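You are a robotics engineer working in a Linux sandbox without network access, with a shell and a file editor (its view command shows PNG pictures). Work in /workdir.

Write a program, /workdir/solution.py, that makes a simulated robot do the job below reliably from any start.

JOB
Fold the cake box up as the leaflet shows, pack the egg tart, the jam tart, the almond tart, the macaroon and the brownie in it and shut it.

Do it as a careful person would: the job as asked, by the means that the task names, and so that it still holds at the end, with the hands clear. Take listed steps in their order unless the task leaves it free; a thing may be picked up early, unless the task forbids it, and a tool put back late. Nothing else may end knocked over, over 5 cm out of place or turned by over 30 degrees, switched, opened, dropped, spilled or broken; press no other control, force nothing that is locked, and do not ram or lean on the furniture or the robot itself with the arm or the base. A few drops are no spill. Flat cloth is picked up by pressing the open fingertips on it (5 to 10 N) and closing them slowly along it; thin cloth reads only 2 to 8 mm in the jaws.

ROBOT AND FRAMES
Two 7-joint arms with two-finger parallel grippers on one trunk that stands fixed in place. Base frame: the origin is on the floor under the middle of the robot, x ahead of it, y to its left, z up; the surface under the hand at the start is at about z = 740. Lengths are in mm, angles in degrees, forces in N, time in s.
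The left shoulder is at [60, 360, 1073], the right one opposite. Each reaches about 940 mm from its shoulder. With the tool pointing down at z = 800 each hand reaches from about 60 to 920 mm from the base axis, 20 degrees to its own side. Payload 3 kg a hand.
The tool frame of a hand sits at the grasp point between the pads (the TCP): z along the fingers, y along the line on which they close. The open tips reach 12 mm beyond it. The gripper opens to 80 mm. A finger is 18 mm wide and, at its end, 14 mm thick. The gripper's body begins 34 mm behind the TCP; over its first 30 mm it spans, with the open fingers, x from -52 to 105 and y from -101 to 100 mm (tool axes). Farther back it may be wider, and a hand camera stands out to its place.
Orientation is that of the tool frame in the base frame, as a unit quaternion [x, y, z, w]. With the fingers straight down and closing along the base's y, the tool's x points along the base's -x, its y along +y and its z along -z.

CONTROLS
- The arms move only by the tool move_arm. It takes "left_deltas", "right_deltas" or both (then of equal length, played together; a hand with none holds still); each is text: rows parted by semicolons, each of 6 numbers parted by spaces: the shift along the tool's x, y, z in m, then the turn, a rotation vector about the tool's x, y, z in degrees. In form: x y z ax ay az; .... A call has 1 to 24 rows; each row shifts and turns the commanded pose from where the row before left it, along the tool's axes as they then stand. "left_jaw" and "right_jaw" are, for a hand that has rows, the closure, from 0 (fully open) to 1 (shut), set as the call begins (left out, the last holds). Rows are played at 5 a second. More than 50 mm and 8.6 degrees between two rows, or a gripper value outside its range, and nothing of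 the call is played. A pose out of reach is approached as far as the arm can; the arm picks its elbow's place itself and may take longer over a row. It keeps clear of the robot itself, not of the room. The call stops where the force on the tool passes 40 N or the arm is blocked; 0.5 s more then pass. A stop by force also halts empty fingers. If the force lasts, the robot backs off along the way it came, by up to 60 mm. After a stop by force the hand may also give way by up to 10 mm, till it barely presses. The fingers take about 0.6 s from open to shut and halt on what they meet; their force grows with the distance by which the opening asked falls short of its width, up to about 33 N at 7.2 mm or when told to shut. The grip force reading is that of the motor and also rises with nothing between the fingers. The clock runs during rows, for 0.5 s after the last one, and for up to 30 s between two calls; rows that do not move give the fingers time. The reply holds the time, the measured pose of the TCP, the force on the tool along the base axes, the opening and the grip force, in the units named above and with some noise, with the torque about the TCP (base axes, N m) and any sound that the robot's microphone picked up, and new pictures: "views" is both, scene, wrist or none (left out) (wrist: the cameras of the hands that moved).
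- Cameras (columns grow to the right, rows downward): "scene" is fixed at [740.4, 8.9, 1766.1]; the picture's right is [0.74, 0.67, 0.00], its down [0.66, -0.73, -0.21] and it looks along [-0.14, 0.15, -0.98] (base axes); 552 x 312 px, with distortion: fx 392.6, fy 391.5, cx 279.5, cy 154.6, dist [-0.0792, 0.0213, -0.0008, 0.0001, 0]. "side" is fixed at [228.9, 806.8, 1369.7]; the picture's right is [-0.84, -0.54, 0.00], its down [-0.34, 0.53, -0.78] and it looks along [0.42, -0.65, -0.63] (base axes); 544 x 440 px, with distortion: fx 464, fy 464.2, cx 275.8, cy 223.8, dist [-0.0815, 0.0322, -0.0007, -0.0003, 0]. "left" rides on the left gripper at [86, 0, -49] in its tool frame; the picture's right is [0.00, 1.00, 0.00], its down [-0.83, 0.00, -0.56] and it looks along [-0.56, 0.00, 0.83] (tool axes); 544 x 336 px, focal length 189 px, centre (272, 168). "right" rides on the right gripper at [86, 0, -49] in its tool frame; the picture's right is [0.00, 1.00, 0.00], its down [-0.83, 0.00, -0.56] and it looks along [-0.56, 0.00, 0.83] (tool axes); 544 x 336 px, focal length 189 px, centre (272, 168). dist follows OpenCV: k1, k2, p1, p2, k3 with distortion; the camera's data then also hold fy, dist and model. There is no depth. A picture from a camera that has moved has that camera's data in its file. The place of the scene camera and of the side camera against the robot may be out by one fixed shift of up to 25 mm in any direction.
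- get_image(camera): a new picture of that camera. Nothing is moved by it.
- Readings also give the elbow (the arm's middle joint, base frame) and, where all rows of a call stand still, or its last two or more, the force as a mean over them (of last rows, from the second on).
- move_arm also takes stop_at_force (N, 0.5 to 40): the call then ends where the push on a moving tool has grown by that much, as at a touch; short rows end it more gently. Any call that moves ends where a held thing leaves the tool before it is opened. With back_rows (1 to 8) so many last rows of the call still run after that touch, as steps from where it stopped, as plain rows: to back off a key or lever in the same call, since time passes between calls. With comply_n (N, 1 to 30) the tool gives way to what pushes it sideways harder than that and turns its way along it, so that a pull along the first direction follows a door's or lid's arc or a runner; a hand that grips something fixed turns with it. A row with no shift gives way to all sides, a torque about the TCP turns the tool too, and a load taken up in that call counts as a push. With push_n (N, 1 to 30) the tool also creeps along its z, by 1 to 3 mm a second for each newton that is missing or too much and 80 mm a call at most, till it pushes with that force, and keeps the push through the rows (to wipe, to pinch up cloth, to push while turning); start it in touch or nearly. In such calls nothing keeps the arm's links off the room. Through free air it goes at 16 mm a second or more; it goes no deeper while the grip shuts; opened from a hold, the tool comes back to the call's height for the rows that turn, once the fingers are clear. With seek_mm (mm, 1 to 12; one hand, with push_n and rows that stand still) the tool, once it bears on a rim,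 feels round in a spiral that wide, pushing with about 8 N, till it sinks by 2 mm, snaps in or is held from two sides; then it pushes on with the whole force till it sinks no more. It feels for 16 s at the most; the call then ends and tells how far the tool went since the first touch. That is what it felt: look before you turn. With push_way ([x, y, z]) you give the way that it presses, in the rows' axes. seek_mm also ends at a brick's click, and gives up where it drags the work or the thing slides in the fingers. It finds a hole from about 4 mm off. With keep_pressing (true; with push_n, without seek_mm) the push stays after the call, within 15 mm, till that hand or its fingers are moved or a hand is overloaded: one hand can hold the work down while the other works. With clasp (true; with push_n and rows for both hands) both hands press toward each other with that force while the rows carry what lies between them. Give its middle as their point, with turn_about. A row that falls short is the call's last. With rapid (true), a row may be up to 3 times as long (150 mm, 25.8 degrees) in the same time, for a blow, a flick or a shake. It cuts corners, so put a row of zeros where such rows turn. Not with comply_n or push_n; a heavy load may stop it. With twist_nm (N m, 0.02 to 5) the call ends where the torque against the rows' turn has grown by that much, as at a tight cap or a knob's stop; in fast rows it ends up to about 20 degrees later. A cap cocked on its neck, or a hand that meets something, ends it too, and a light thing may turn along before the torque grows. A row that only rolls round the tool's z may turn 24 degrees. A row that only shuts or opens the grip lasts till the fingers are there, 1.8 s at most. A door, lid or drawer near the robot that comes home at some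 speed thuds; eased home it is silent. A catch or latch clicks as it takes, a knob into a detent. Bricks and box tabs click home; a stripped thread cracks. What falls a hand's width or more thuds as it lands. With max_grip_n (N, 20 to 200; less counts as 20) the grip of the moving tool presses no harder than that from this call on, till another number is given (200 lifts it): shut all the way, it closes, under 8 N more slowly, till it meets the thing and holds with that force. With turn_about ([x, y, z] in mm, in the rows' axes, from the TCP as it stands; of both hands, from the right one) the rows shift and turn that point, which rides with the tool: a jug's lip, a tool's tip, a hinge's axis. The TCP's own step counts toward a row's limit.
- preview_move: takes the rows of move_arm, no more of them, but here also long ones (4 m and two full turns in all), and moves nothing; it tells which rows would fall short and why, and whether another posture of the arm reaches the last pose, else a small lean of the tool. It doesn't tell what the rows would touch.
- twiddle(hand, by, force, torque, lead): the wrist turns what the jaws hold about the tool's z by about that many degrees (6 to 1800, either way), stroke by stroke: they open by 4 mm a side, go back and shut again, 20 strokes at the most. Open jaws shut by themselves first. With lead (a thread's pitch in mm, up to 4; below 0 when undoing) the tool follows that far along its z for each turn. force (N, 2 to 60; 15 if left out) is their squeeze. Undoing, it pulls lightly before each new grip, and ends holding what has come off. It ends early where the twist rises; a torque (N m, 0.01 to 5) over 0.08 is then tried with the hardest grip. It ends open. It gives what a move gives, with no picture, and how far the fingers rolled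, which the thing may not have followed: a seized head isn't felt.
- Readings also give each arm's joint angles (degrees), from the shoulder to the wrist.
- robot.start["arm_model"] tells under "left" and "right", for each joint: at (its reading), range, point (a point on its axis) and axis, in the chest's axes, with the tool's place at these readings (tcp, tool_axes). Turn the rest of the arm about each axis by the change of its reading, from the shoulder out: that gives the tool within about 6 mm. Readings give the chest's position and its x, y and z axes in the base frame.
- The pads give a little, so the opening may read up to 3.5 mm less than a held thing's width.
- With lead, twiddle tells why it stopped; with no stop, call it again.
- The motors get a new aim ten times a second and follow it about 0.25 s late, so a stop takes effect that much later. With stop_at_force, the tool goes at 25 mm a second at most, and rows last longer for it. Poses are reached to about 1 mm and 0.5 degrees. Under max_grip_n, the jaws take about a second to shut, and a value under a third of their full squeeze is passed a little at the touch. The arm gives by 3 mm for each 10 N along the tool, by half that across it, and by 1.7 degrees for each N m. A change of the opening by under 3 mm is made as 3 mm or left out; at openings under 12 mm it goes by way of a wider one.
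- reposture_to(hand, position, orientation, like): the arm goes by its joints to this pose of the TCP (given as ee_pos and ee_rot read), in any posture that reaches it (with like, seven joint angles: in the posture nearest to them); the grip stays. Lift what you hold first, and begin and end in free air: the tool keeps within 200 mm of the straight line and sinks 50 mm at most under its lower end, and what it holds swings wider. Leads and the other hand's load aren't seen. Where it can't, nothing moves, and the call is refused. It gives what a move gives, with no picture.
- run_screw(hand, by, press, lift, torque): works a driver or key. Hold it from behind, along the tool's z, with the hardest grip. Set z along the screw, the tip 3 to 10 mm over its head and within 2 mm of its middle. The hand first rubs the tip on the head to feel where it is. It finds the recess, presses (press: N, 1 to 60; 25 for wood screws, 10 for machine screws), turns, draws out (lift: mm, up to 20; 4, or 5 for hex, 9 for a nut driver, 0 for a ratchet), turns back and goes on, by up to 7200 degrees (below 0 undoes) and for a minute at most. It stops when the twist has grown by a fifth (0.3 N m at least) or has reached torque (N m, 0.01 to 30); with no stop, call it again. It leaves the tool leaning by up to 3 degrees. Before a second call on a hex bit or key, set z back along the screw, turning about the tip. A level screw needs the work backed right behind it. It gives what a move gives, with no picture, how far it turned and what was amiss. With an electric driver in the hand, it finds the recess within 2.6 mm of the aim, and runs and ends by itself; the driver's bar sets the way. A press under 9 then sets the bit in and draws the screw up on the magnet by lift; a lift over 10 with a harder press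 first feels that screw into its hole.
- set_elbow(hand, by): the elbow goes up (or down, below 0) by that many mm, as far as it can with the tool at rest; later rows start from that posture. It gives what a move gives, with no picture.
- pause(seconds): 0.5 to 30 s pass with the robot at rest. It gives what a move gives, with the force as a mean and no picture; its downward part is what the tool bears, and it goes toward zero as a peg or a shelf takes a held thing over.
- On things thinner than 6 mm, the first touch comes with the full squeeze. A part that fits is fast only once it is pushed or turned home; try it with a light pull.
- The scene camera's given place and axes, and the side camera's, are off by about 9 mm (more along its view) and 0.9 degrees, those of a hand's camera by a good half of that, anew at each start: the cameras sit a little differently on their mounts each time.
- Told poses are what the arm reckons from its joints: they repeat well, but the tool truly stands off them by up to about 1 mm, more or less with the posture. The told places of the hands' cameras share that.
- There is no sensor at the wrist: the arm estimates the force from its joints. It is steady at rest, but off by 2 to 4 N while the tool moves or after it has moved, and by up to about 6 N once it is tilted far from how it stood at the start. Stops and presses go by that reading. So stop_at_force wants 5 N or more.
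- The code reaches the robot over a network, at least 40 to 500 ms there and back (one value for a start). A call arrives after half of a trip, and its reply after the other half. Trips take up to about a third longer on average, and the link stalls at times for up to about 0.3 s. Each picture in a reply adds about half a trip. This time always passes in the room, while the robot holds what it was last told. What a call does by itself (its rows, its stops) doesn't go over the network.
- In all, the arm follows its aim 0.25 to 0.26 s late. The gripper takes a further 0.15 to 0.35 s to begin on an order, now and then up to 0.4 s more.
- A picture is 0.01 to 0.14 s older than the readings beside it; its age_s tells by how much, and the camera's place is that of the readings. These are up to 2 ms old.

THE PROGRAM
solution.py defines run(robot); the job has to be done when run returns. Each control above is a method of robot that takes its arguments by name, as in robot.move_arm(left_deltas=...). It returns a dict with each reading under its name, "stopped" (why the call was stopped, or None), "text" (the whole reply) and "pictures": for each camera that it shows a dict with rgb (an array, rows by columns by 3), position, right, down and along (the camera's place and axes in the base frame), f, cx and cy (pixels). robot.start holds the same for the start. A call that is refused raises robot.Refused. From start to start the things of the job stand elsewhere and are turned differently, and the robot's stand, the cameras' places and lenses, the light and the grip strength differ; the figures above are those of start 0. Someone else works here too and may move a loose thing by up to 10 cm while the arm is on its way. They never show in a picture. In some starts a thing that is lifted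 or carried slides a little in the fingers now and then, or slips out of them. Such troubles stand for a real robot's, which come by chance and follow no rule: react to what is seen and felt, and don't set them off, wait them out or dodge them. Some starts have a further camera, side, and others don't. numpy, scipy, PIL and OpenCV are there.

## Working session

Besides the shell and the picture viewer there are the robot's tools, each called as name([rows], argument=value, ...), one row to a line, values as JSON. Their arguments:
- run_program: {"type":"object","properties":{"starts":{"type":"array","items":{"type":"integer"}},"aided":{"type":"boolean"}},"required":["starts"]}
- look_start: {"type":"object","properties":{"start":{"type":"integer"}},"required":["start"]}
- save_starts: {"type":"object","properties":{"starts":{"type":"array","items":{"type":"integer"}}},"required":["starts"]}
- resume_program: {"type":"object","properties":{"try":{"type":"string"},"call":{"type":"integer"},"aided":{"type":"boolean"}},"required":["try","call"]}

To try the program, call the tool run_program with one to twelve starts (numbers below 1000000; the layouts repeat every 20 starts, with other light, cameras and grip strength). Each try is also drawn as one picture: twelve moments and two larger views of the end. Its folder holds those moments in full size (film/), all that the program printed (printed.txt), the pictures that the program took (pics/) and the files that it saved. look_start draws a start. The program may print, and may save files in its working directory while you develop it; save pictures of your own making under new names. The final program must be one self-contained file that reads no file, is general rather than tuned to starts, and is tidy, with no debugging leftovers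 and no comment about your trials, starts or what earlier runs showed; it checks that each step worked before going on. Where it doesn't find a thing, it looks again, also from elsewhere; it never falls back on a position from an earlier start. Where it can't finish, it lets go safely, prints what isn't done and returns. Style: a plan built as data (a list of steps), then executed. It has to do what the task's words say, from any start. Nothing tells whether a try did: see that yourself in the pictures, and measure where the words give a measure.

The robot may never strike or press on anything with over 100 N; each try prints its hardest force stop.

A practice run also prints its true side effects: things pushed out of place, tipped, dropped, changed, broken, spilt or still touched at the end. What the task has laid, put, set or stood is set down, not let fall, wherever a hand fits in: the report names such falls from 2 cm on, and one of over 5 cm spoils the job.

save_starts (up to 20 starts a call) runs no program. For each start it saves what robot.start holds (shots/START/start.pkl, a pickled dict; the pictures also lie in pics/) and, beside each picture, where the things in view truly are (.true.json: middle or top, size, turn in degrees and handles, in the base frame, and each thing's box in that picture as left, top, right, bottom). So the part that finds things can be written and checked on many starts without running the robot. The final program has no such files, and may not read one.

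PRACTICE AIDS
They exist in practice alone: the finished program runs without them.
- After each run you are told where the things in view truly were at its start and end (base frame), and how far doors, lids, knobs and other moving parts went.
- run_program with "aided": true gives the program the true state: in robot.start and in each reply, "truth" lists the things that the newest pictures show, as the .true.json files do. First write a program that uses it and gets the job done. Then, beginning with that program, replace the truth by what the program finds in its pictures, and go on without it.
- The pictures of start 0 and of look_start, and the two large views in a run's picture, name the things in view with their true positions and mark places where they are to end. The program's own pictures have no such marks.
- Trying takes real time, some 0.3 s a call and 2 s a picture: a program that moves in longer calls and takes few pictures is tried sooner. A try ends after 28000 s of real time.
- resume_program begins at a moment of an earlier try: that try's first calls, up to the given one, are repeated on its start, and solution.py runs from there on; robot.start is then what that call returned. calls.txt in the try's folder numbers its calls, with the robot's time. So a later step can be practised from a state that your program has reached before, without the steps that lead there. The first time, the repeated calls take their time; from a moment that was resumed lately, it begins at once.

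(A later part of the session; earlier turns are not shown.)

```bash
cd /workdir && echo S4; ./lg 061_start4 1 140 | head -14; echo S1; ./lg 061_start1 2 140 | awk '/PRINT/{exit} 1' | tail -12; echo S2; ./lg 061_start2 10 140 | grep -E "LOOK|tru|PRINT|slide" | head -14; echo S5; awk '/^STEP 10 /{p=1} /PRINT/{if(p)exit} p' runs/061_start5/log.txt | tail -5 | cut -c1-330; grep -B1 -A1 "LOOK" runs/061_start5/log.txt | grep -E "LOOK|tru" | sed -n 19,24p
```

```text
S4
STEP 1 call 17 t40 fold up the left side
 18 t43 l drag_to_edge:1016<fold_left_side:1027 n9 p[-0.9 62.5 24.8] F[1.8 3.1 1.4] o0/21 
 19 t45 l drag_to_edge:1017<fold_left_side:1027 n5 p[0.2 63. 15.4] F[-2.3 3.6 13.6] o0/21 
 20 t49 l drag_to_edge:1018<fold_left_side:1027 n20 p[-138. 166.7 15.4] F[6.9 0.2 12.4] o0/21 
 21 t51 l drag_to_edge:1019<fold_left_side:1027 n3 p[-142.4 168.5 29.3] F[0.4 1.5 -0.6] o0/21 
 22 t55 l picture:840<look:853 n16 p[-47.2 58.9 164.4] F[1.6 3.6 0. ] o0/20 
 23 t55 pic left picture:841<look:853<drag_to_edge:1021
LOOK est [539.9, 153.4] 25.7 agree 0.93 cpu 0.1
 tru [540.0, 154.0, 742.0] 25.0 
 24 t59 l drag_to_edge:1016<fold_left_side:1027 n16 p[0.8 65. 24.8] F[0.8 3.1 0.6] o0/20 
 25 t61 l drag_to_edge:1017<fold_left_side:1027 n5 p[0.2 63.7 15.7] F[1.7 1.9 0.8] o0/0 STOP stopped in row 5 (left hand): the force on the 
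PRINT Could not fold up the left side: the left arm stopped: stopped in row 5 (left hand): the force on the tool passed its limit at 40 N (t
 26 t62 r park:773<let_go:820 n5 p[-0.1 -234.3 188.7] F[0.7 1.3 -0.7] o80/0 
 27 t63 l release:834<let_go:820 n1 p[0.2 63.8 15.6] F[-0.2 0.9 -0.1] o0/0 
S1
LOOK est [489.8, 248.8] 0.4 LS=90 agree 0.85 cpu 0.2
 tru [488.0, 249.0, 742.0] 0.0 LS=90
 66 t121 l fold_right_side:1059 n15 p[114.3 54.2 110.3] F[-1.6 -1. -0.9] o80/0 
 67 t123 r fold_right_side:1060 n6 p[-97.2 -21.4 30.6] F[-0.8 -0.8 2.3] o3/34 
 68 t124 l fold_right_side:1061 n5 p[114. 54.6 40.9] F[-0.9 -0.1 -1.7] o80/0 
 69 t126 l fold_right_side:1062 n5 p[89.1 54.8 40.4] F[-0.3 -1.6 -1.5] o80/0 
 70 t128 r fold_right_side:1063 n3 p[-93. -21.5 36.2] F[-2. 0. -1.] o3/34 
 71 t129 r unpinch:811<fold_right_side:1064 n1 p[-93.1 -21.7 34.9] F[-1.3 -0.4 -0.3] o40/0 
 72 t131 r unpinch:812<fold_right_side:1064 n3 p[-101.2 -40.4 91.1] F[-1.3 -0.7 -0.7] o40/0 
 73 t133 r park:773<fold_right_side:1065 n8 p[-0.1 -235.7 191.5] F[-0.7 0.4 -0.1] o40/0 
 74 t135 l lift_hooked:972<fold_right_side:1066 n6 p[86.9 54.8 24. ] F[-0.6 -0.1 -2.6] o80/1 
 75 t138 l lift_hooked:974<fold_right_side:1066 n10 p[84.4 55.2 15. ] F[-0.1 0. 0.6] o80/1 STOP stopped in row 10 (left hand): the force on 
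S2
 240 t492 l heave:793<slide:804<raise_front:1150 n2 p[-85.9 36.2 42.5] F[0.2 0.3 0.8] o3/25 
 241 t495 l slide:807<raise_front:1150 n14 p[-86.6 35.6 42.7] F[0.1 1. 0.9] o3/24 
LOOK est [511.9, 131.8] 0.7 FW=50 IW=15 LB=89 LF=84 LS=81 RB=90 RF=81 RS=81 WT=53 agree 0.84 cpu 0.1
 tru [512.0, 132.0, 742.0] 1.0 FW=1 IW=1 LB=89 LF=84 LS=81 RB=90 RF=81 RS=80
PRINT Could not fold up the front wall: the front wall is not up
LOOK est [511.1, 131.2] 0.5 FW=50 IW=15 LB=88 LF=84 LS=82 RB=89 RF=81 RS=80 WT=53 agree 0.83 cpu 0.1
 tru [512.0, 132.0, 742.0] 1.0 FW=1 IW=1 LB=89 LF=84 LS=81 RB=90 RF=81 RS=80
 252 t518 l heave:793<slide:804<raise_front:1130 n1 p[-86.9 35.4 41.8] F[1.2 0.5 1. ] o3/24 
 253 t522 l slide:807<raise_front:1130 n14 p[-86.2 34.3 41.1] F[0.8 -0.4 1. ] o3/24 
 268 t564 l heave:793<slide:804<raise_front:1150 n2 p[-85.5 33.6 41.1] F[1.1 0.5 0.7] o3/24 
 269 t567 l slide:807<raise_front:1150 n14 p[-86.4 33.9 42.4] F[-0.1 0.2 0.6] o3/24 
LOOK est [510.2, 128.4] -0.3 FW=50 IW=15 LB=88 LF=84 LS=82 RB=89 RF=81 RS=81 WT=53 agree 0.91 cpu 0.1
 tru [511.0, 129.0, 742.0] 0.0 FW=50 IW=16 LB=89 LF=84 LS=81 RB=90 RF=81 RS=80 WT=52
PRINT Could not fold up the front wall: the front wall is not up
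S5
  244 t448 r travel:767<raise_front:1134 n5 p[ -61.5 -223.9   64.3] F[-3.7  0.4  1.1] o0/24 q[  4  54  50 133  17 -33 118] 
  245 t450 r raise_front:1135 n7 p[ -62.3 -194.9   25.7] F[ -3.  -13.   -2.8] o0/24 q[ 11  61  46 124  17 -33 117] 
  246 t452 l set_down:797<heave:792<raise_front:1136 n11 p[-86.6  35.1  41.5] F[0.1 2.5 2.6] o3/31 q[-130  -33  128  140   66   50 -166] 
  247 t453 l heave:793<raise_front:1136 n1 p[-86.5  35.3  40.3] F[-2.1  1.6 16.4] o3/31 q[-131  -33  128  140   66   50 -166] 
  248 t455 r raise_front:1137 n18 p[ -61.6 -178.5   40.8] F[ -6.1 -10.4   5. ] o0/24 q[  9  63  48 123  14 -33 117]  right hand out of reach, approached as far as the arm can: row 4 (row 4: joint 6, 7 at its end (1 is at the shoulder); short by 4.0 mm and 2.0 degrees)
LOOK est [545.0, 313.9] -19.8 LF=83 LS=84 RS=79 agree 0.75 cpu 0.3
     tru [544.0, 314.0, 742.0] -20.0 tilt0 LF=84 LS=82 RS=79
LOOK est [546.4, 313.7] -19.6 LF=82 LS=83 RF=80 RS=80 agree 0.77 cpu 0.3
     tru [545.0, 313.0, 742.0] -19.0 tilt0 LF=84 LS=82 RF=80 RS=80
LOOK est [546.6, 313.6] -19.4 LF=83 LS=83 RB=90 RF=80 RS=80 agree 0.82 cpu 0.4
     tru [545.0, 313.0, 742.0] -19.0 tilt0 LF=84 LS=82 RB=90 RF=80 RS=80
```

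```bash
cd /workdir && echo S3; ./lg 061_start3 3 130 | awk '/^STEP 6/{exit} /STEP|LOOK|tru|PRINT/'; ./lg 061_start3 12 130 | awk '/PRINT/{exit} 1' | grep -v "picture\|park" | head -18; for s in 1 3 11 19; do grep -h "HELD" runs/061_start$s/log.txt | awk '{for(i=2;i<=NF;i++) if($i=="tru") printf "%s ", $(i-1)}'; echo; done
```

```text
S3
STEP 3 call 99 t194 slide the blank back onto the table
LOOK est [555.4, 210.5] -2.0 LS=75 RS=58 agree 0.94 cpu 0.5
 tru [555.0, 211.0, 742.0] -2.0 LS=75 RS=57
STEP 4 call 112 t221 set the right side upright
LOOK est [556.6, 208.3] -2.4 LS=75 RS=76 agree 0.93 cpu 0.5
 tru [556.0, 209.0, 742.0] -2.0 LS=75 RB=-1 RF=-1 RS=75
LOOK est [558.0, 206.1] -3.2 LS=75 RS=81 agree 0.91 cpu 0.5
 tru [558.0, 207.0, 742.0] -3.0 LS=75 RB=-3 RF=-2 RS=80
STEP 5 call 144 t299 set the left side upright
LOOK est [559.4, 206.8] -3.6 LS=81 RS=81 agree 0.82 cpu 0.5
 tru [559.0, 207.0, 742.0] -3.0 LS=80 RB=-3 RF=-2 RS=80
LOOK est [561.1, 206.9] -4.1 LS=76 RS=81 agree 0.85 cpu 0.5
 tru [561.0, 207.0, 742.0] -4.0 LS=83 RB=-3 RF=-2 RS=80
PRINT Could not set the left side upright: the left side springs back to 76 degrees
LOOK est [559.8, 206.9] -4.4 LS=85 RS=79 agree 0.79 cpu 0.5
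 tru [561.0, 207.0, 742.0] -4.0 LS=83 RB=-3 RF=-2 RS=80
STEP 12 call 293 t650 fold up the back wall
 295 t656 r pinch:784<hold_tray:1213 n8 p[-86.4 -41.2 85.3] F[-0.7 0.3 -0.7] o54/0 
 296 t658 r pinch:785<hold_tray:1213<raise_back:1220 n4 p[-86.9 -26.5 43. ] F[0.4 1.9 0.3] o54/0 
 297 t661 r pinch:787<hold_tray:1213<raise_back:1220 n4 p[-86.9 -26.4 43.4] F[0.6 2. -0.2] o3/27 
 298 t662 r heave:793<hold_tray:1214<raise_back:1220 n1 p[-86.6 -26.4 43.3] F[-2.4 -0.5 11.5] o3/27 
 299 t668 l raise_back:1222 n24 p[-43.4 374.5 125.8] F[1.1 -1.7 1.7] o0/21 
 300 t670 l raise_back:1222 n5 p[-50. 392.8 54. ] F[2. -0.3 2.3] o0/21 
 301 t672 r heave:793<raise_back:1223 n9 p[-86.9 -26.2 87.5] F[-1.2 -0. -2.9] o3/27 
 302 t674 l raise_back:1224 n7 p[-48.9 350.2 18.1] F[2.4 -1.4 0.5] o0/21 
 303 t677 r set_down:797<heave:792<raise_back:1225 n9 p[-86.5 -26.3 44.6] F[0.5 0.1 2. ] o3/28 
 304 t678 r heave:793<raise_back:1225 n1 p[-85.9 -26. 43. ] F[-1.6 -2.5 13.3] o3/27 
 305 t684 l raise_back:1226 n24 p[-49.2 209.1 203.4] F[1.8 0.6 2.6] o0/21 
 306 t690 l raise_back:1226 n24 p[-49.2 115. 72.1] F[2.7 -0.3 0.9] o0/22 
 307 t695 l raise_back:1226 n24 p[-49.7 191.6 196. ] F[2.6 -1.5 0.2] o0/21 
 308 t699 l raise_back:1226 n15 p[-49.7 344.5 152.3] F[2.5 -0.6 1.2] o0/21 
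 309 t701 l raise_back:1231 n4 p[-49.2 344.6 262.3] F[3.3 -1.2 1. ] o0/21 
LOOK est [563.5, 109.3] -1.5 BW=1 FW=89 IW=98 LB=91 LF=90 LS=90 RB=91 RF=90 RS=90 WT=82 agree 0.56 cpu 1.0
 tru [564.0, 110.0, 742.0] -1.0 FW=90 IW=97 LB=90 LF=90 LS=90 RF=90 RS=89 WT=82
0.04 0.25 0.04 0.23 0.03 0.12 0.02 0.05 0.04 0.14 
0.02 0.14 0.04 0.12 0.03 0.10 0.02 0.04 0.03 0.39 
0.03 0.18 0.08 0.30 0.03 0.10 0.02 0.05 0.02 0.09 
0.04 0.14 0.05 0.17 0.04 0.12 0.01 0.03 0.04 0.18 
```

```bash
cd /workdir && ls && wc -l src/*.py && cat src/a_head.py src/d_arms.py
```

```text
build
dev
ed.py
kin.py
lg
log.txt
mk
mock.py
mock2.py
pics
runs
shots
sm
solution.py
src
src_059
src_060
start0
tmp
tools.py
vt.py
   52 src/a_head.py
  276 src/b_model.py
  153 src/c_scene.py
  106 src/d_arms.py
  108 src/e_poses.py
  747 src/f_job.py
   52 src/g_plan.py
 1494 total
"""Fold the cake box, pack the five pastries in it and shut it.

Lengths are in mm, angles in degrees, forces in N. The box frame lies on the table under the
middle of the base: x across the box (the left side is at -x), y toward the lid, z up.
"""
from collections import namedtuple
from contextlib import suppress
from functools import partial
from itertools import combinations, product

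import cv2
import numpy as np
from scipy.spatial.transform import Rotation

X, Y, Z = np.eye(3)
TABLE = 740.0
Pose = namedtuple("Pose", "p R")


class Trouble(Exception):
    """A step did not work."""


# ---------------------------------------------------------------- geometry

def sin(angle):
    return np.sin(np.radians(angle))


def cos(angle):
    return np.cos(np.radians(angle))


def vec(*values):
    return np.array(values, float)


def unit(v):
    return v / np.maximum(np.linalg.norm(v, axis=-1, keepdims=True), 1e-9)


def heading(angle):
    return vec(cos(angle), sin(angle), 0)


def turn(axis, angle):
    return cv2.Rodrigues(np.radians(angle) * unit(axis))[0]


def wrap(angle, period=360):
    return (angle + period / 2) % period - period / 2


# ---------------------------------------------------------------- the arms

TIP, FINGER, PAD = 12.2, 14.0, 17.8  # tips beyond the TCP, a finger's thickness, a pad's height
SIDE_OF = {"left": 1, "right": -1}
SHOULDER = {hand: vec(60, 360 * side, TABLE) for hand, side in SIDE_OF.items()}


def attitude(camera, toward=X, lean=0):
    """The tool pointing down with its camera to one side, the wrist leaning toward another."""
    z = -(sin(lean) * toward + cos(lean) * Z)
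    x = unit(camera - z * (camera @ z))
    return np.stack([x, np.cross(z, x), z], axis=1)


def tips_at(point, R):
    return Pose(point - TIP * R[:, 2], R)


def shifted(pose, by):
    return Pose(pose.p + by, pose.R)


def at_height(pose, z):
    return shifted(pose, (z - pose.p[2]) * Z)


def drawn_back(pose, distance):
    return shifted(pose, -distance * pose.R[:, 2])


def swung(pose, pivot, axis, angle):
    R = turn(axis, angle)
    return Pose(pivot + R @ (pose.p - pivot), R @ pose.R)


def swing_and_twist(hand, R):
    """The tool's lean as a rotation vector, and its turn within the range that the wrist has."""
    swing = unit(np.cross(-Z, R[:, 2])) * np.degrees(np.arccos(np.clip(-R[2, 2], -1, 1)))
    x = Rotation.from_rotvec(-swing, degrees=True).apply(R[:, 0])
    middle = -45 * SIDE_OF[hand]
    return np.r_[swing, middle + wrap(np.degrees(np.arctan2(-x[1], -x[0])) - middle)]


def between(hand, start, end, step, swivel):
    """Evenly spaced poses from start to end, at most step mm and swivel degrees apart."""
    a, b = swing_and_twist(hand, start.R), swing_and_twist(hand, end.R)
    count = max(np.linalg.norm(end.p - start.p) / step, np.linalg.norm(b - a) / swivel, 1)
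    poses = []
    for share in np.linspace(0, 1, int(np.ceil(count - 1e-6)) + 1)[1:]:
        angles = a + share * (b - a)
        R = Rotation.from_rotvec(angles[:3], degrees=True).as_matrix() @ turn(Z, angles[3])
        poses.append(Pose(start.p + share * (end.p - start.p), R @ attitude(-X)))
    return poses


def row(start, end):
    rotation = Rotation.from_matrix(start.R.T @ end.R).as_rotvec(degrees=True)
    return " ".join(f"{v:.6f}" for v in (*(start.R.T @ (end.p - start.p) / 1000), *rotation))


class Arms:
    """Moves the hands through poses in the base frame and keeps track of what they were told."""

    def __init__(self, robot):
        self.robot, self.reply, self.clicks = robot, robot.start, 0
        self.aim = {hand: self.measured(hand) for hand in SIDE_OF}

    def measured(self, hand):
        return Pose(vec(*self.reply[f"{hand}_ee_pos"]),
                    Rotation.from_quat(self.reply[f"{hand}_ee_rot"]).as_matrix())

    def opening(self, hand):
        return self.reply[f"{hand}_opening"]

    def push(self, hand):
        return self.reply[f"{hand}_contact_force"][2]

    def view(self, hand):
        picture = self.robot.get_image(camera=hand)["pictures"][hand]
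        return View(hand, picture, self.measured(hand), self.opening(hand))

    def move(self, hand, poses, opening=None, step=35, swivel=7, touch=None):
        """Go through the poses; with touch, only until the hand is pushed back that hard."""
        options, interruptions = {"stop_at_force": touch} if touch else {}, 0
        if opening is not None:
            options[f"{hand}_jaw"] = float(np.clip(1 - opening / 80, 0, 1))
        while poses:
            poses = [pose for start, end in zip([self.aim[hand], *poses], poses)
                     for pose in between(hand, start, end, step, swivel)]
            played, poses = poses[:24], poses[24:]
            rows = "; ".join(map(row, [self.aim[hand], *played], played))
            self.reply = self.robot.move_arm(**{f"{hand}_deltas": rows}, **options)
            self.clicks += self.reply["text"].partition("heard:")[2].count("click")
            stopped, short = self.reply["stopped"], "out of reach" in self.reply["text"]
            self.aim[hand] = self.measured(hand) if stopped or short else played[-1]
            if stopped and "held thing" in stopped and interruptions < 4:
                # Soft food sets this stop off too; a picture later tells whether it is still held.
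                here, interruptions = self.aim[hand], interruptions + 1
                gaps = [np.linalg.norm(p - here.p) + 100 * np.linalg.norm(R - here.R) for p, R in played]
                poses = played[int(np.argmin(gaps)):] + poses
            elif stopped and touch:
                return
            elif stopped or short:
                raise Trouble(f"the {hand} arm stopped: {stopped or 'out of reach'}")
```

```bash
cd /workdir && cat src/e_poses.py src/g_plan.py
```

```text
# ---------------------------------------------------------------- hand poses in the box frame

# A flap is folded with the hand as a fork: the inner finger stands on the parent panel and pins it,
# the outer one hooks under the flap and drives it over as the jaws close and the wrist leans in.
# Card springs back by about two fifths, so each crease is bent past where it is to rest.
Fold = namedtuple("Fold", "hinge inward length camera stand leans")
NEAR_LEANS = ((20, -2), (25, -2), (35, 2), (45, 6), (58, 12), (70, 16), (80, 20), (90, 23),
              (100, 26), (110, 28), (130, 26), (138, 24))
FAR_LEANS = ((20, -2), (25, -2), (35, 2), (45, 6), (58, 11), (70, 15), (80, 17), (108, 19))
WIDE_LEANS = ((30, -2), (45, 2), (60, 7), (75, 13), (90, 19), (105, 23), (115, 24), (130, 24),
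              (150, 20), (160, 14.7), (170, 7.8), (178, 1.8))
FOLDS = {
    "left side": Fold(vec(-86.5, -60, 0), X, 48, -Y, 41, NEAR_LEANS),
    "right side": Fold(vec(86.5, 55, 0), -X, 48, Y, 41, FAR_LEANS),
    "left lid wing": Fold(vec(-82.1, 240, 0), X, 40, Y, 50, WIDE_LEANS),
    "right lid wing": Fold(vec(82.1, 240, 0), -X, 40, -Y, 50, WIDE_LEANS),
    "lid flap": Fold(vec(20, 312, 0), -Y, 40, -X, 50, WIDE_LEANS),
}
FRONT_HINGE, BACK_HINGE = vec(0, -91.6, HALF_CARD), vec(0, 91.7, HALF_CARD)
WALL, PINCH_HEIGHT, CLEAR_HEIGHT = 48.0, 41.0, 115.0


def fork_setting(fold, angle):
    """The lean and the opening at which the outer finger holds the flap at this angle."""
    lean = np.interp(angle, *zip(*fold.leans))
    heel, slope = FINGER * (lean > 0), angle - lean
    stand = fold.stand + heel
    rise = PAD * (slope < 90) + stand * sin(lean) + HALF_CARD * (cos(lean) + cos(slope))
    contact = min(fold.length, rise / sin(slope))
    return lean, stand * cos(lean) + contact * cos(slope) + HALF_CARD * (sin(slope) - sin(lean)) - heel


def fork(fold, lean, opening):
    """The inner finger standing on the parent panel."""
    heel = FINGER * (lean > 0)
    across = cos(lean) * fold.inward - sin(lean) * Z
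    foot = fold.hinge + (fold.stand + heel) * fold.inward + 2 * HALF_CARD * Z
    return tips_at(foot - (opening / 2 + heel) * across, attitude(fold.camera, fold.inward, lean))


def hook(fold, corner, lean):
    """The open hand with the upper corner of its outer pad at this point."""
    R = attitude(fold.camera, fold.inward, lean)
    return tips_at(corner + 40 * (cos(lean) * fold.inward - sin(lean) * Z) + PAD * R[:, 2], R)


def at_side(side, angle):
    """The shut left fingers on the outer face of a side wall that stands at this angle."""
    along, outward = vec(side * cos(angle), 0, sin(angle)), vec(side * sin(angle), 0, -cos(angle))
    reach = vec(WALL if angle < 90 else 39, 0, 39)  # a wall that leans out is met at its edge
    contact = vec(86.5 * side, 25, HALF_CARD) + reach * along + HALF_CARD * outward
    return tips_at(contact + vec(FINGER * side, 0, 9 * sin(22)), attitude(Y, Y, 22))


def at_ear(side, end, angle, gap=0):
    """Shut fingers on the outer face of an ear that stands at this angle."""
    along = vec(-side * sin(angle), end * cos(angle), 0)
    outward = vec(side * cos(angle), end * sin(angle), 0)
    offset = HALF_CARD + gap + np.abs(outward) @ (16, 9, 0)
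    R = attitude(end * Y, end * Y, np.interp(angle, (0, 150), (10, 25)))
    return tips_at(vec(86.5 * side, 88.2 * end, 30) + 36 * along + offset * outward, R)


def under_panel(end, pivot, elevation, reach, lean):
    """Shut fingers, leaning out, on the outer face of a panel at the front (-1) or back (1)."""
    R = attitude(-end * Y, end * Y, lean)
    along = vec(0, end * cos(elevation), sin(elevation))
    outward = vec(0, end * sin(elevation), -cos(elevation))
    return tips_at(pivot + reach * along + (HALF_CARD + 9 * abs(outward @ R[:, 0])) * outward, R)


def lid_hinge(wall):
    return BACK_HINGE + WALL * vec(0, cos(wall), sin(wall))


def lid_sweep(x, keys):
    """Poses on the lid's outer face; a key is the back wall's angle, the lid's elevation,
    the distance from the lid's hinge and the hand's lean."""
    def pose(wall, elevation, reach, lean):
        return under_panel(1, lid_hinge(wall) + x * X, elevation, reach, lean)
    poses = [pose(*keys[0])]
    for a, b in zip(keys, keys[1:]):
        count = 2 + int(np.linalg.norm(pose(*a).p - pose(*b).p) / 12)
        poses += [pose(*key) for key in np.linspace(a, b, count + 1)[1:]]
    return poses


def inside_lid(point, wall, elevation):
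    """Where the middle of a fingertip is that rests on this point of the lid's inner face."""
    along, inward = vec(0, cos(elevation), sin(elevation)), vec(0, -sin(elevation), cos(elevation))
    return (lid_hinge(wall) + point[0] * X + (point[1] - BACK_HINGE[1] - WALL) * along
            + (HALF_CARD + 9 * sin(elevation)) * inward)


def astride_front(inner_y, z, opening):
    """The jaws astride the front wall, with the inner pad's lower edge at this place."""
    return tips_at(vec(0, inner_y - opening / 2, z), attitude(X))


def on_inner_wall(wall, elevation):
    """The y and z of the inner pad as it bears on the inner wall's outer face."""
    def along(angle):
        return vec(0, -cos(angle), sin(angle))
    point = (FRONT_HINGE + WALL * along(wall) + 6.8 * along((wall + elevation) / 2 + 17)
             + 38 * along(elevation) + HALF_CARD * along(elevation - 90))
    return point[1] - FINGER * np.clip((180 - elevation) / 40, 0, 1), point[2]


# ---------------------------------------------------------------- the plan

# The review is the look that tells how things stand after the step has failed.
Step = namedtuple("Step", "what action review")


def crease_step(what, action, name):
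    return Step(what.format(name), partial(action, name=name), partial(Job.look_at, name=name))


PLAN = [
    Step("find the blank, the table's edge and the pastries", Job.survey, Job.find_blank),
    crease_step("fold up the {}", Job.fold_left_side, "left side"),
    crease_step("fold up the {}", Job.fold_right_side, "right side"),
    Step("slide the blank back onto the table", Job.move_to_work, Job.look_at_sides),
    *(Step(f"set the {side} upright", partial(Job.set_side_upright, name=side), Job.look_at_sides)
      for side in SIDES),
    *(crease_step("fold in the {}", Job.fold_ear, ear) for ear in EARS),
    Step("fold up the front wall", Job.raise_front, Job.look_at_front),
    Step("lock the inner wall's tabs", Job.lock_front, Job.look_at_front),
    crease_step("fold up the {}", Job.raise_back, "back wall"),
    *(crease_step("fold the {}", Job.fold_lid_flap, flap)
      for flap in ("right lid wing", "left lid wing", "lid flap")),
    Step("look into the open box", Job.inspect_tray, Job.let_go),
    *(Step(f"pack the {name}", partial(Job.pack, name=name), Job.inspect_tray) for name in PASTRIES),
    Step("shut the lid", Job.shut, Job.look_at_lid),
]
ATTEMPTS = 4


def carry_out(job, step):
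    """Try a step a few times, letting go and looking afresh in between."""
    for attempt in range(ATTEMPTS):
        try:
            if attempt:
                step.review(job)
            step.action(job)
            return True
        except (Trouble, job.arms.robot.Refused) as trouble:
            print(f"Could not {step.what}: {trouble}")
            job.let_go()
    return False


def run(robot):
    job = Job(robot)
    for number, step in enumerate(PLAN):
        if not carry_out(job, step):
            print("Not done:", "; ".join(each.what for each in PLAN[number:]))
            return
    print("The box is folded, packed and shut.")
```

```bash
cd /workdir && sed -n 1,330p src/f_job.py
```

```text
# ---------------------------------------------------------------- the job

PLACE = {"x": 8, "y": 8, "yaw": 3}
FRONT = ["front wall", "wall top", "inner wall"]
SIDES = ["right side", "left side"]
EARS = ["left front ear", "right front ear", "right back ear", "left back ear"]
LID = ["back wall", "lid", "left lid wing", "right lid wing", "lid flap"]
SPRUNG = dict(zip(FRONT, (50.0, 53.0, 15.0)))
LOCKED = dict(zip(FRONT + SIDES + EARS[:2], (89.0, 82.0, 98.0, 90.0, 90.0, 90.0, 90.0)))
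SPRING_BACK = 0.575
# From the box's middle to the nearest pastry: for the flat blank, for a hand at its front, for the tray
BLANK_GAP, WORK_GAP, PACK_GAP = 275, 300, 170

# crease: (how far it is bent at first, how far at most, lowest, wanted and highest angle of rest)
Bend = namedtuple("Bend", "first most low wanted high")
BENDS = {
    **dict.fromkeys(SIDES, Bend(162, 168, 81, 85, 97)),
    **dict.fromkeys(["left front ear", "right front ear"], Bend(163, 182, 77, 83, 100)),
    **dict.fromkeys(["left back ear", "right back ear"], Bend(176, 186, 84, 88, 100)),
    **dict.fromkeys(["left lid wing", "right lid wing"], Bend(162, 176, 89, 94, 110)),
    "lid flap": Bend(120, 150, 60, 68, 85),
}

# After work on a crease: where along the box to look, and the ranges of the hinges that have moved
LYING = {"back wall": (0, 24), "lid": (0, 24)}
SIGHTS = {
    "left side": (0, {"left side": (0, 110)}),
    "right side": (0, {"left side": (60, 110), "right side": (0, 110)}),
    **{ear: (0, {ear: (0, 120)}) for ear in EARS},
    "back wall": (210, {"back wall": (0, 60), "lid": (0, 48)}),
    **{name: (FOLDS[name].hinge[1] - 25, {**LYING, name: (0, 120)}) for name in LID[2:]},
}


def carried_by(hinge):
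    """The panels that turn with a hinge."""
    return [hinge] + [name for child in HINGES if MODEL[child].parent == hinge
                      for name in carried_by(child)]


class Job:
    def __init__(self, robot):
        self.arms = Arms(robot)
        self.box = dict.fromkeys(["yaw", *HINGES, *MOUNT["left"], *MOUNT["right"]], 0.0)
        self.box.update(zip("xy", np.mean([aim.p for aim in self.arms.aim.values()], axis=0)), z=TABLE)
        self.edge = self.board_side = None
        self.pastries = {}  # the foot point of each pastry that is not yet packed
        self.packed = {}
        self.bent = {}  # how far each crease was last bent
        self.locked = False
        self.pinching = {}  # for a hand that holds a wall: its height when the box is on the table
        self.taken_from = None  # the right hand's pose when it gripped the pastry that it holds

    # ------------------------------------------------------------ moving in the box frame

    def go(self, hand, *poses, **manner):
        p, R = frame_of(self.box)
        self.arms.move(hand, [Pose(p + R @ pose.p, R @ pose.R) for pose in poses], **manner)

    def in_box_frame(self, pose):
        p, R = frame_of(self.box)
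        return Pose(R.T @ (pose.p - p), R.T @ pose.R)

    def at(self, hand):
        return self.in_box_frame(self.arms.aim[hand])

    def travel(self, hand, pose, opening=None):
        """Go to the pose over the top of the tray."""
        over = [at_height(each, CLEAR_HEIGHT) for each in (self.at(hand), pose)
                if each.p[2] < CLEAR_HEIGHT]
        self.go(hand, *over, pose, opening=opening)

    def park(self, hand, distance=235):
        side = SIDE_OF[hand]
        place = Pose(vec(0, distance * side, 190), attitude(side * Y, side * Y, 15))
        if np.linalg.norm(self.at(hand).p - place.p) > 25:
            self.travel(hand, place)

    def pressed(self, hand, pose, depth):
        """The pose that presses straight down, at about 2 N a mm, as the arm gives."""
        outward = unit((pose.p - self.in_box_frame(Pose(SHOULDER[hand], pose.R)).p) * (1, 1, 0))
        return shifted(pose, -depth * (Z + 0.25 * outward))

    def pinch(self, hand, side, y, lean=20):
        """Take hold of a side wall from above."""
        toward = SIDE_OF[hand] * Y
        grip = Pose(vec(side * 86.5, y, PINCH_HEIGHT), attitude(toward, toward, lean))
        self.travel(hand, drawn_back(grip, 45), opening=54)
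        self.go(hand, grip, step=12)
        self.pinching[hand] = PINCH_HEIGHT
        self.go(hand, grip, grip, grip, grip, opening=0)

    def heave(self, hand, height):
        """Hold the pinched wall this far above the table; below 0, press it down."""
        if height <= 0 and self.at(hand).p[2] > self.pinching[hand] + 3:
            self.set_down(hand, self.at(hand))
        self.go(hand, at_height(self.at(hand), self.pinching[hand] + height), step=6)

    def set_down(self, hand, grip):
        """Lower the pinched box; it meets the table early if it has slid in the fingers."""
        self.go(hand, at_height(grip, self.pinching[hand]), step=5, swivel=2, touch=14)
        self.pinching[hand] = self.at(hand).p[2]
        if self.arms.reply["stopped"]:
            self.go(hand, at_height(grip, self.pinching[hand]), step=5, swivel=2)

    def slide(self, hand, x, y, yaw=0):
        """Slide the box by its pinched wall."""
        self.heave(hand, 1)
        grip = self.at(hand)
        self.box.update(x=x, y=y, yaw=yaw)
        self.go(hand, grip, step=10, swivel=2)

    def unpinch(self, hand):
        del self.pinching[hand]
        self.go(hand, self.at(hand), opening=40)
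        self.go(hand, drawn_back(self.at(hand), 60), step=20)

    def let_go(self):
        """Put down what is held and take both hands clear."""
        for hand in ("right", "left"):
            self.arms.aim[hand] = self.arms.measured(hand)
            for move in (self.release, self.park):
                with suppress(Trouble, self.arms.robot.Refused):
                    move(hand)

    def release(self, hand):
        if hand in self.pinching:
            with suppress(Trouble):
                self.heave(hand, 0)
            self.unpinch(hand)
        elif hand == "right" and self.taken_from:
            place, self.taken_from = self.taken_from, None
            self.travel(hand, shifted(place, 30 * Z))
            self.go(hand, place, step=9)
            self.release(hand)
        elif self.at(hand).p[2] < CLEAR_HEIGHT:
            opening = self.arms.opening(hand)
            self.go(hand, self.at(hand), opening=min(opening + 20, 80) if opening > 10 else None)
            self.go(hand, drawn_back(self.at(hand), 70), step=12)

    # ------------------------------------------------------------ looking

    def picture(self, hand, x, y, z, camera=-X):
        self.travel(hand, Pose(vec(x, y, z), attitude(camera)))
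        view = self.arms.view(hand)
        self.arms.aim[hand] = self.arms.measured(hand)
        return view

    def look(self, y=0, moved=(), hand="left", unsure=()):
        """Find the box again; moved gives the range in which each of some hinges may now stand."""
        loose = {name for hinge in moved for name in carried_by(hinge)}
        known = [name for name in PANELS if name not in unsure]
        steady = card([name for name in known if name not in loose])
        nearest = vec(max(-45, 395 - self.box["x"]), y, self.headroom(y))
        for offset in (vec(0, 0, 0), vec(-30, 20 * SIDE_OF[hand], 70), vec(20, 0, 110)):
            # One picture cannot tell a steep wall from a shallow one on the same line of sight.
            views = [self.picture(hand, *(nearest + offset + x * X)) for x in (0, 100)[:1 + bool(moved)]]
            for lost in (False, True):
                box = dict(self.box)
                if lost:
                    search_place(box, views[0], steady, 120, 30)
                fit(box, views, steady, PLACE, (10, 6, 3, 2))
                for hinges in self.search_order(moved):
                    ranges = {h: np.arange(moved[h][0], moved[h][1] + 1, 3.0 * len(hinges))
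                              for h in hinges}
                    search_values(box, views, card(carried_by(hinges[0])), ranges, 1.5 * len(hinges))
                bent = {h: 4 for h in HINGES
                        if (box[h] != 0 or h in moved) and not (self.locked and h in LOCKED)}
                fit(box, views, card(known), {**PLACE, **bent}, (5, 3, 2, 2))
                if agreement(box, views, card(known), least=100) > 0.6:
                    self.box = box
                    return views[0]
        raise Trouble("the box is not to be made out")

    def look_at(self, name):
        self.look(*SIGHTS[name])

    def look_at_sides(self):
        self.look(0, dict.fromkeys(SIDES, (30, 110)))

    @staticmethod
    def search_order(moved):
        """The moved hinges in groups: the back wall and the lid are searched together."""
        pair = ("back wall", "lid") if {"back wall", "lid"} <= set(moved) else ()
        return [pair] * bool(pair) + [(hinge,) for hinge in moved if hinge not in pair]

    def headroom(self, y):
        """A height for the looking hand that is clear of the lid."""
        frames = panel_frames(self.box)
        points = np.vstack([frames[name].p + MODEL[name].points @ frames[name].R.T for name in LID])
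        points = (points - frame_of(self.box).p) @ frame_of(self.box).R
        return max(165, np.max(points[np.abs(points[:, 1] - y) < 150, 2], initial=0) + 50)

    def find_blank(self):
        """Find the flat blank under the left hand, or else from further places."""
        blank = card(PANELS, outline_only=True)
        for place in (None, vec(480, 230, 1090), vec(600, 100, 1090), vec(450, 60, 1090)):
            if place is not None:
                self.arms.move("left", [Pose(place, attitude(-X))])
            view = self.arms.view("left")
            box = {**self.box, "x": view.tool.p[0] + 60, "y": view.tool.p[1] - 60, "yaw": 0.0}
            search_place(box, view, card(PANELS), 240, 40)
            fit(box, [view], blank, {**PLACE, **mount_errors("left")}, (12, 8, 4, 2))
            if agreement(box, [view], blank, least=100) > 0.6:
                self.box.update({key: box[key] for key in PLACE})
                return
        raise Trouble("the blank is not to be seen")

    def survey(self):
        """Calibrate both hand cameras on the blank; find the table's edge and the pastries."""
        self.find_blank()
        self.park("right")
        left = [self.picture("left", *place) for place in
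                ((-40, 150, 230, Y), (-60, 80, 230, -X), (-40, 30, 230, -Y))]
        self.park("left")
        right = [self.picture("right", *place) for place in ((-70, -170, 210, -Y), (-80, -160, 190, -X))]
        blank = card(PANELS, outline_only=True)
        fit(self.box, left + right, blank, {**PLACE, **mount_errors("left"), **mount_errors("right")},
            (16, 12, 8, 4, 2, 2))
        if min(agreement(self.box, views, blank) for views in (left, right)) < 0.65:
            raise Trouble("the pictures of the blank do not agree")
        self.edge = find_table_edge(self.box, left[::2])
        self.find_board()
        self.park("right")

    def find_board(self):
        for x, y, z in ((-130, -260, 270), (-220, -260, 300), (-30, -260, 270), (-130, -380, 300)):
            place = vec(self.box["x"] + x, self.box["y"] + y, TABLE + z)
            self.travel("right", self.in_box_frame(Pose(place, attitude(-X))))
            around = vec(place[0] + 90, place[1], BOARD)
            found = find_pastries(self.box, self.arms.view("right"), PASTRIES, around, 240)
            if len(found) > len(self.pastries):
                self.pastries = {name: frame_of(pastry).p for name, pastry in found.items()}
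            if len(found) == len(PASTRIES):
                break
        if len(self.pastries) < 3:
            raise Trouble("the pastries are not to be seen")
        middle = np.mean(list(self.pastries.values()), axis=0)
        self.pastries = {name: self.pastries.get(name, middle) for name in PASTRIES}
        self.board_side = max(foot[1] for foot in self.pastries.values())

    # ------------------------------------------------------------ creases

    def next_bend(self, name):
        """How far to bend this crease now, or None if it rests where it should."""
        bend, rest = BENDS[name], self.box[name]
        if rest > bend.high:
            raise Trouble(f"the {name} stands at {rest:.0f} degrees")
        if rest >= bend.low:
            return None
        if rest < 0.65 * bend.wanted or name not in self.bent:
            return bend.first
        return min(self.bent[name] + (bend.wanted - rest) / SPRING_BACK, bend.most)

    def stand_fork(self, hand, fold, lean, opening, depth):
        lever = (opening / 2 + FINGER * (lean > 0)) * cos(lean) - TIP * sin(lean)
        return self.pressed(hand, fork(fold, lean + 0.0032 * depth * lever, opening), depth)

    def drive_over(self, hand, fold, start, top):
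        """With the fork standing and wide open, bend the flap to the top angle and let it back."""
        lean_now, opening = fork_setting(fold, start)[0], 80
        for angle in (*np.arange(start, top), top):
            lean, wanted = fork_setting(fold, angle)
            if opening - wanted >= 3.3 or abs(lean - lean_now) > 3 or angle == top:
                lean_now, opening = lean, wanted if opening - wanted >= 3.1 else opening
                self.go(hand, self.stand_fork(hand, fold, lean, opening, 8.5),
                        opening=opening, step=8, swivel=4)
        self.go(hand, self.stand_fork(hand, fold, lean_now, opening, 4), step=3)
        for angle in np.linspace(top, SPRING_BACK * top - 14, 5)[1:]:
            lean, opening = fork_setting(fold, angle)
            self.go(hand, self.stand_fork(hand, fold, lean, opening, 4), opening=opening, step=12)
        self.go(hand, *(shifted(self.at(hand), z * Z) for z in (4, 8, 14, 30, 55, 80)))

    def lift_hooked(self, hand, fold, top):
        """The outer finger is under the flap's edge: stand the fork up and bend the flap."""
        self.go(hand, hook(fold, fold.hinge - (fold.length - 8.5) * fold.inward + 23 * Z, -10),
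                step=3, swivel=3)
        self.go(hand, self.stand_fork(hand, fold, -2, 80, 8), step=2, swivel=2)
        self.drive_over(hand, fold, fold.leans[0][0] + 3, top)

    def bend_further(self, name, top):
        """Come down astride a flap that already stands, and bend it further."""
        fold = FOLDS[name]
        start = max(self.box[name] - 12, 45)
        lean = fork_setting(fold, start)[0]
        self.travel("left", shifted(fork(fold, lean, 80), 55 * Z - 6 * fold.inward), opening=80)
        self.go("left", shifted(fork(fold, lean, 80), 8 * Z - 6 * fold.inward), step=15)
        self.go("left", self.stand_fork("left", fold, lean, 80, 10), step=3)
        self.drive_over("left", fold, start, top)

    def settle(self, name, bend):
        """Call bend with a growing top angle until the crease rests where it should."""
        for _ in range(3):
            top = self.next_bend(name)
            if top is None or top == self.bent.get(name) == BENDS[name].most:
                break
            bend(top)
            self.bent[name] = top
        if self.next_bend(name) and self.box[name] < BENDS[name].low - 5:
            raise Trouble(f"the {name} springs back to {self.box[name]:.0f} degrees")

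    # ------------------------------------------------------------ the sides

    def place(self, gap):
        """The x, y and yaw of the box this far from the pastries, within reach of both arms."""
        y = max(self.board_side + gap, 110)
        x = np.clip(640 - 0.4 * y, self.edge + 100, self.edge + 170)
        stretch = np.linalg.norm((vec(x, y, TABLE) - SHOULDER["right"]))
        return x, y, -np.clip((stretch - 750) / 4, 0, 24)

    def drag_to_edge(self):
        """Drag the blank by the fingertips until the left side juts out over the table's edge."""
        for _ in range(5):
            dx = self.edge + 14 + 86.5 * cos(self.box["yaw"]) - self.box["x"]
            dy = self.place(BLANK_GAP)[1] - self.box["y"]
            if -5 < dx < 4 and abs(dy) < 15:
                return
            way = np.array([(np.clip(dx, -abs(dy), 0), dy, 0), (dx, dy, 0)]) @ frame_of(self.box).R / 0.94
            press = tips_at(vec(0, 65, 3), attitude(Y))
            self.travel("left", shifted(press, 10 * Z), opening=0)
            self.go("left", shifted(press, -5 * Z), step=3)
            self.go("left", *(shifted(press, each - 5 * Z) for each in way), step=10)
            self.go("left", shifted(self.at("left"), 20 * Z), step=7)
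            self.box.update(x=self.box["x"] + dx, y=self.box["y"] + dy)
            self.look(60)
        raise Trouble("the blank does not follow the fingers")

    def fold_left_side(self, name):
        if self.box[name] > 50:
```

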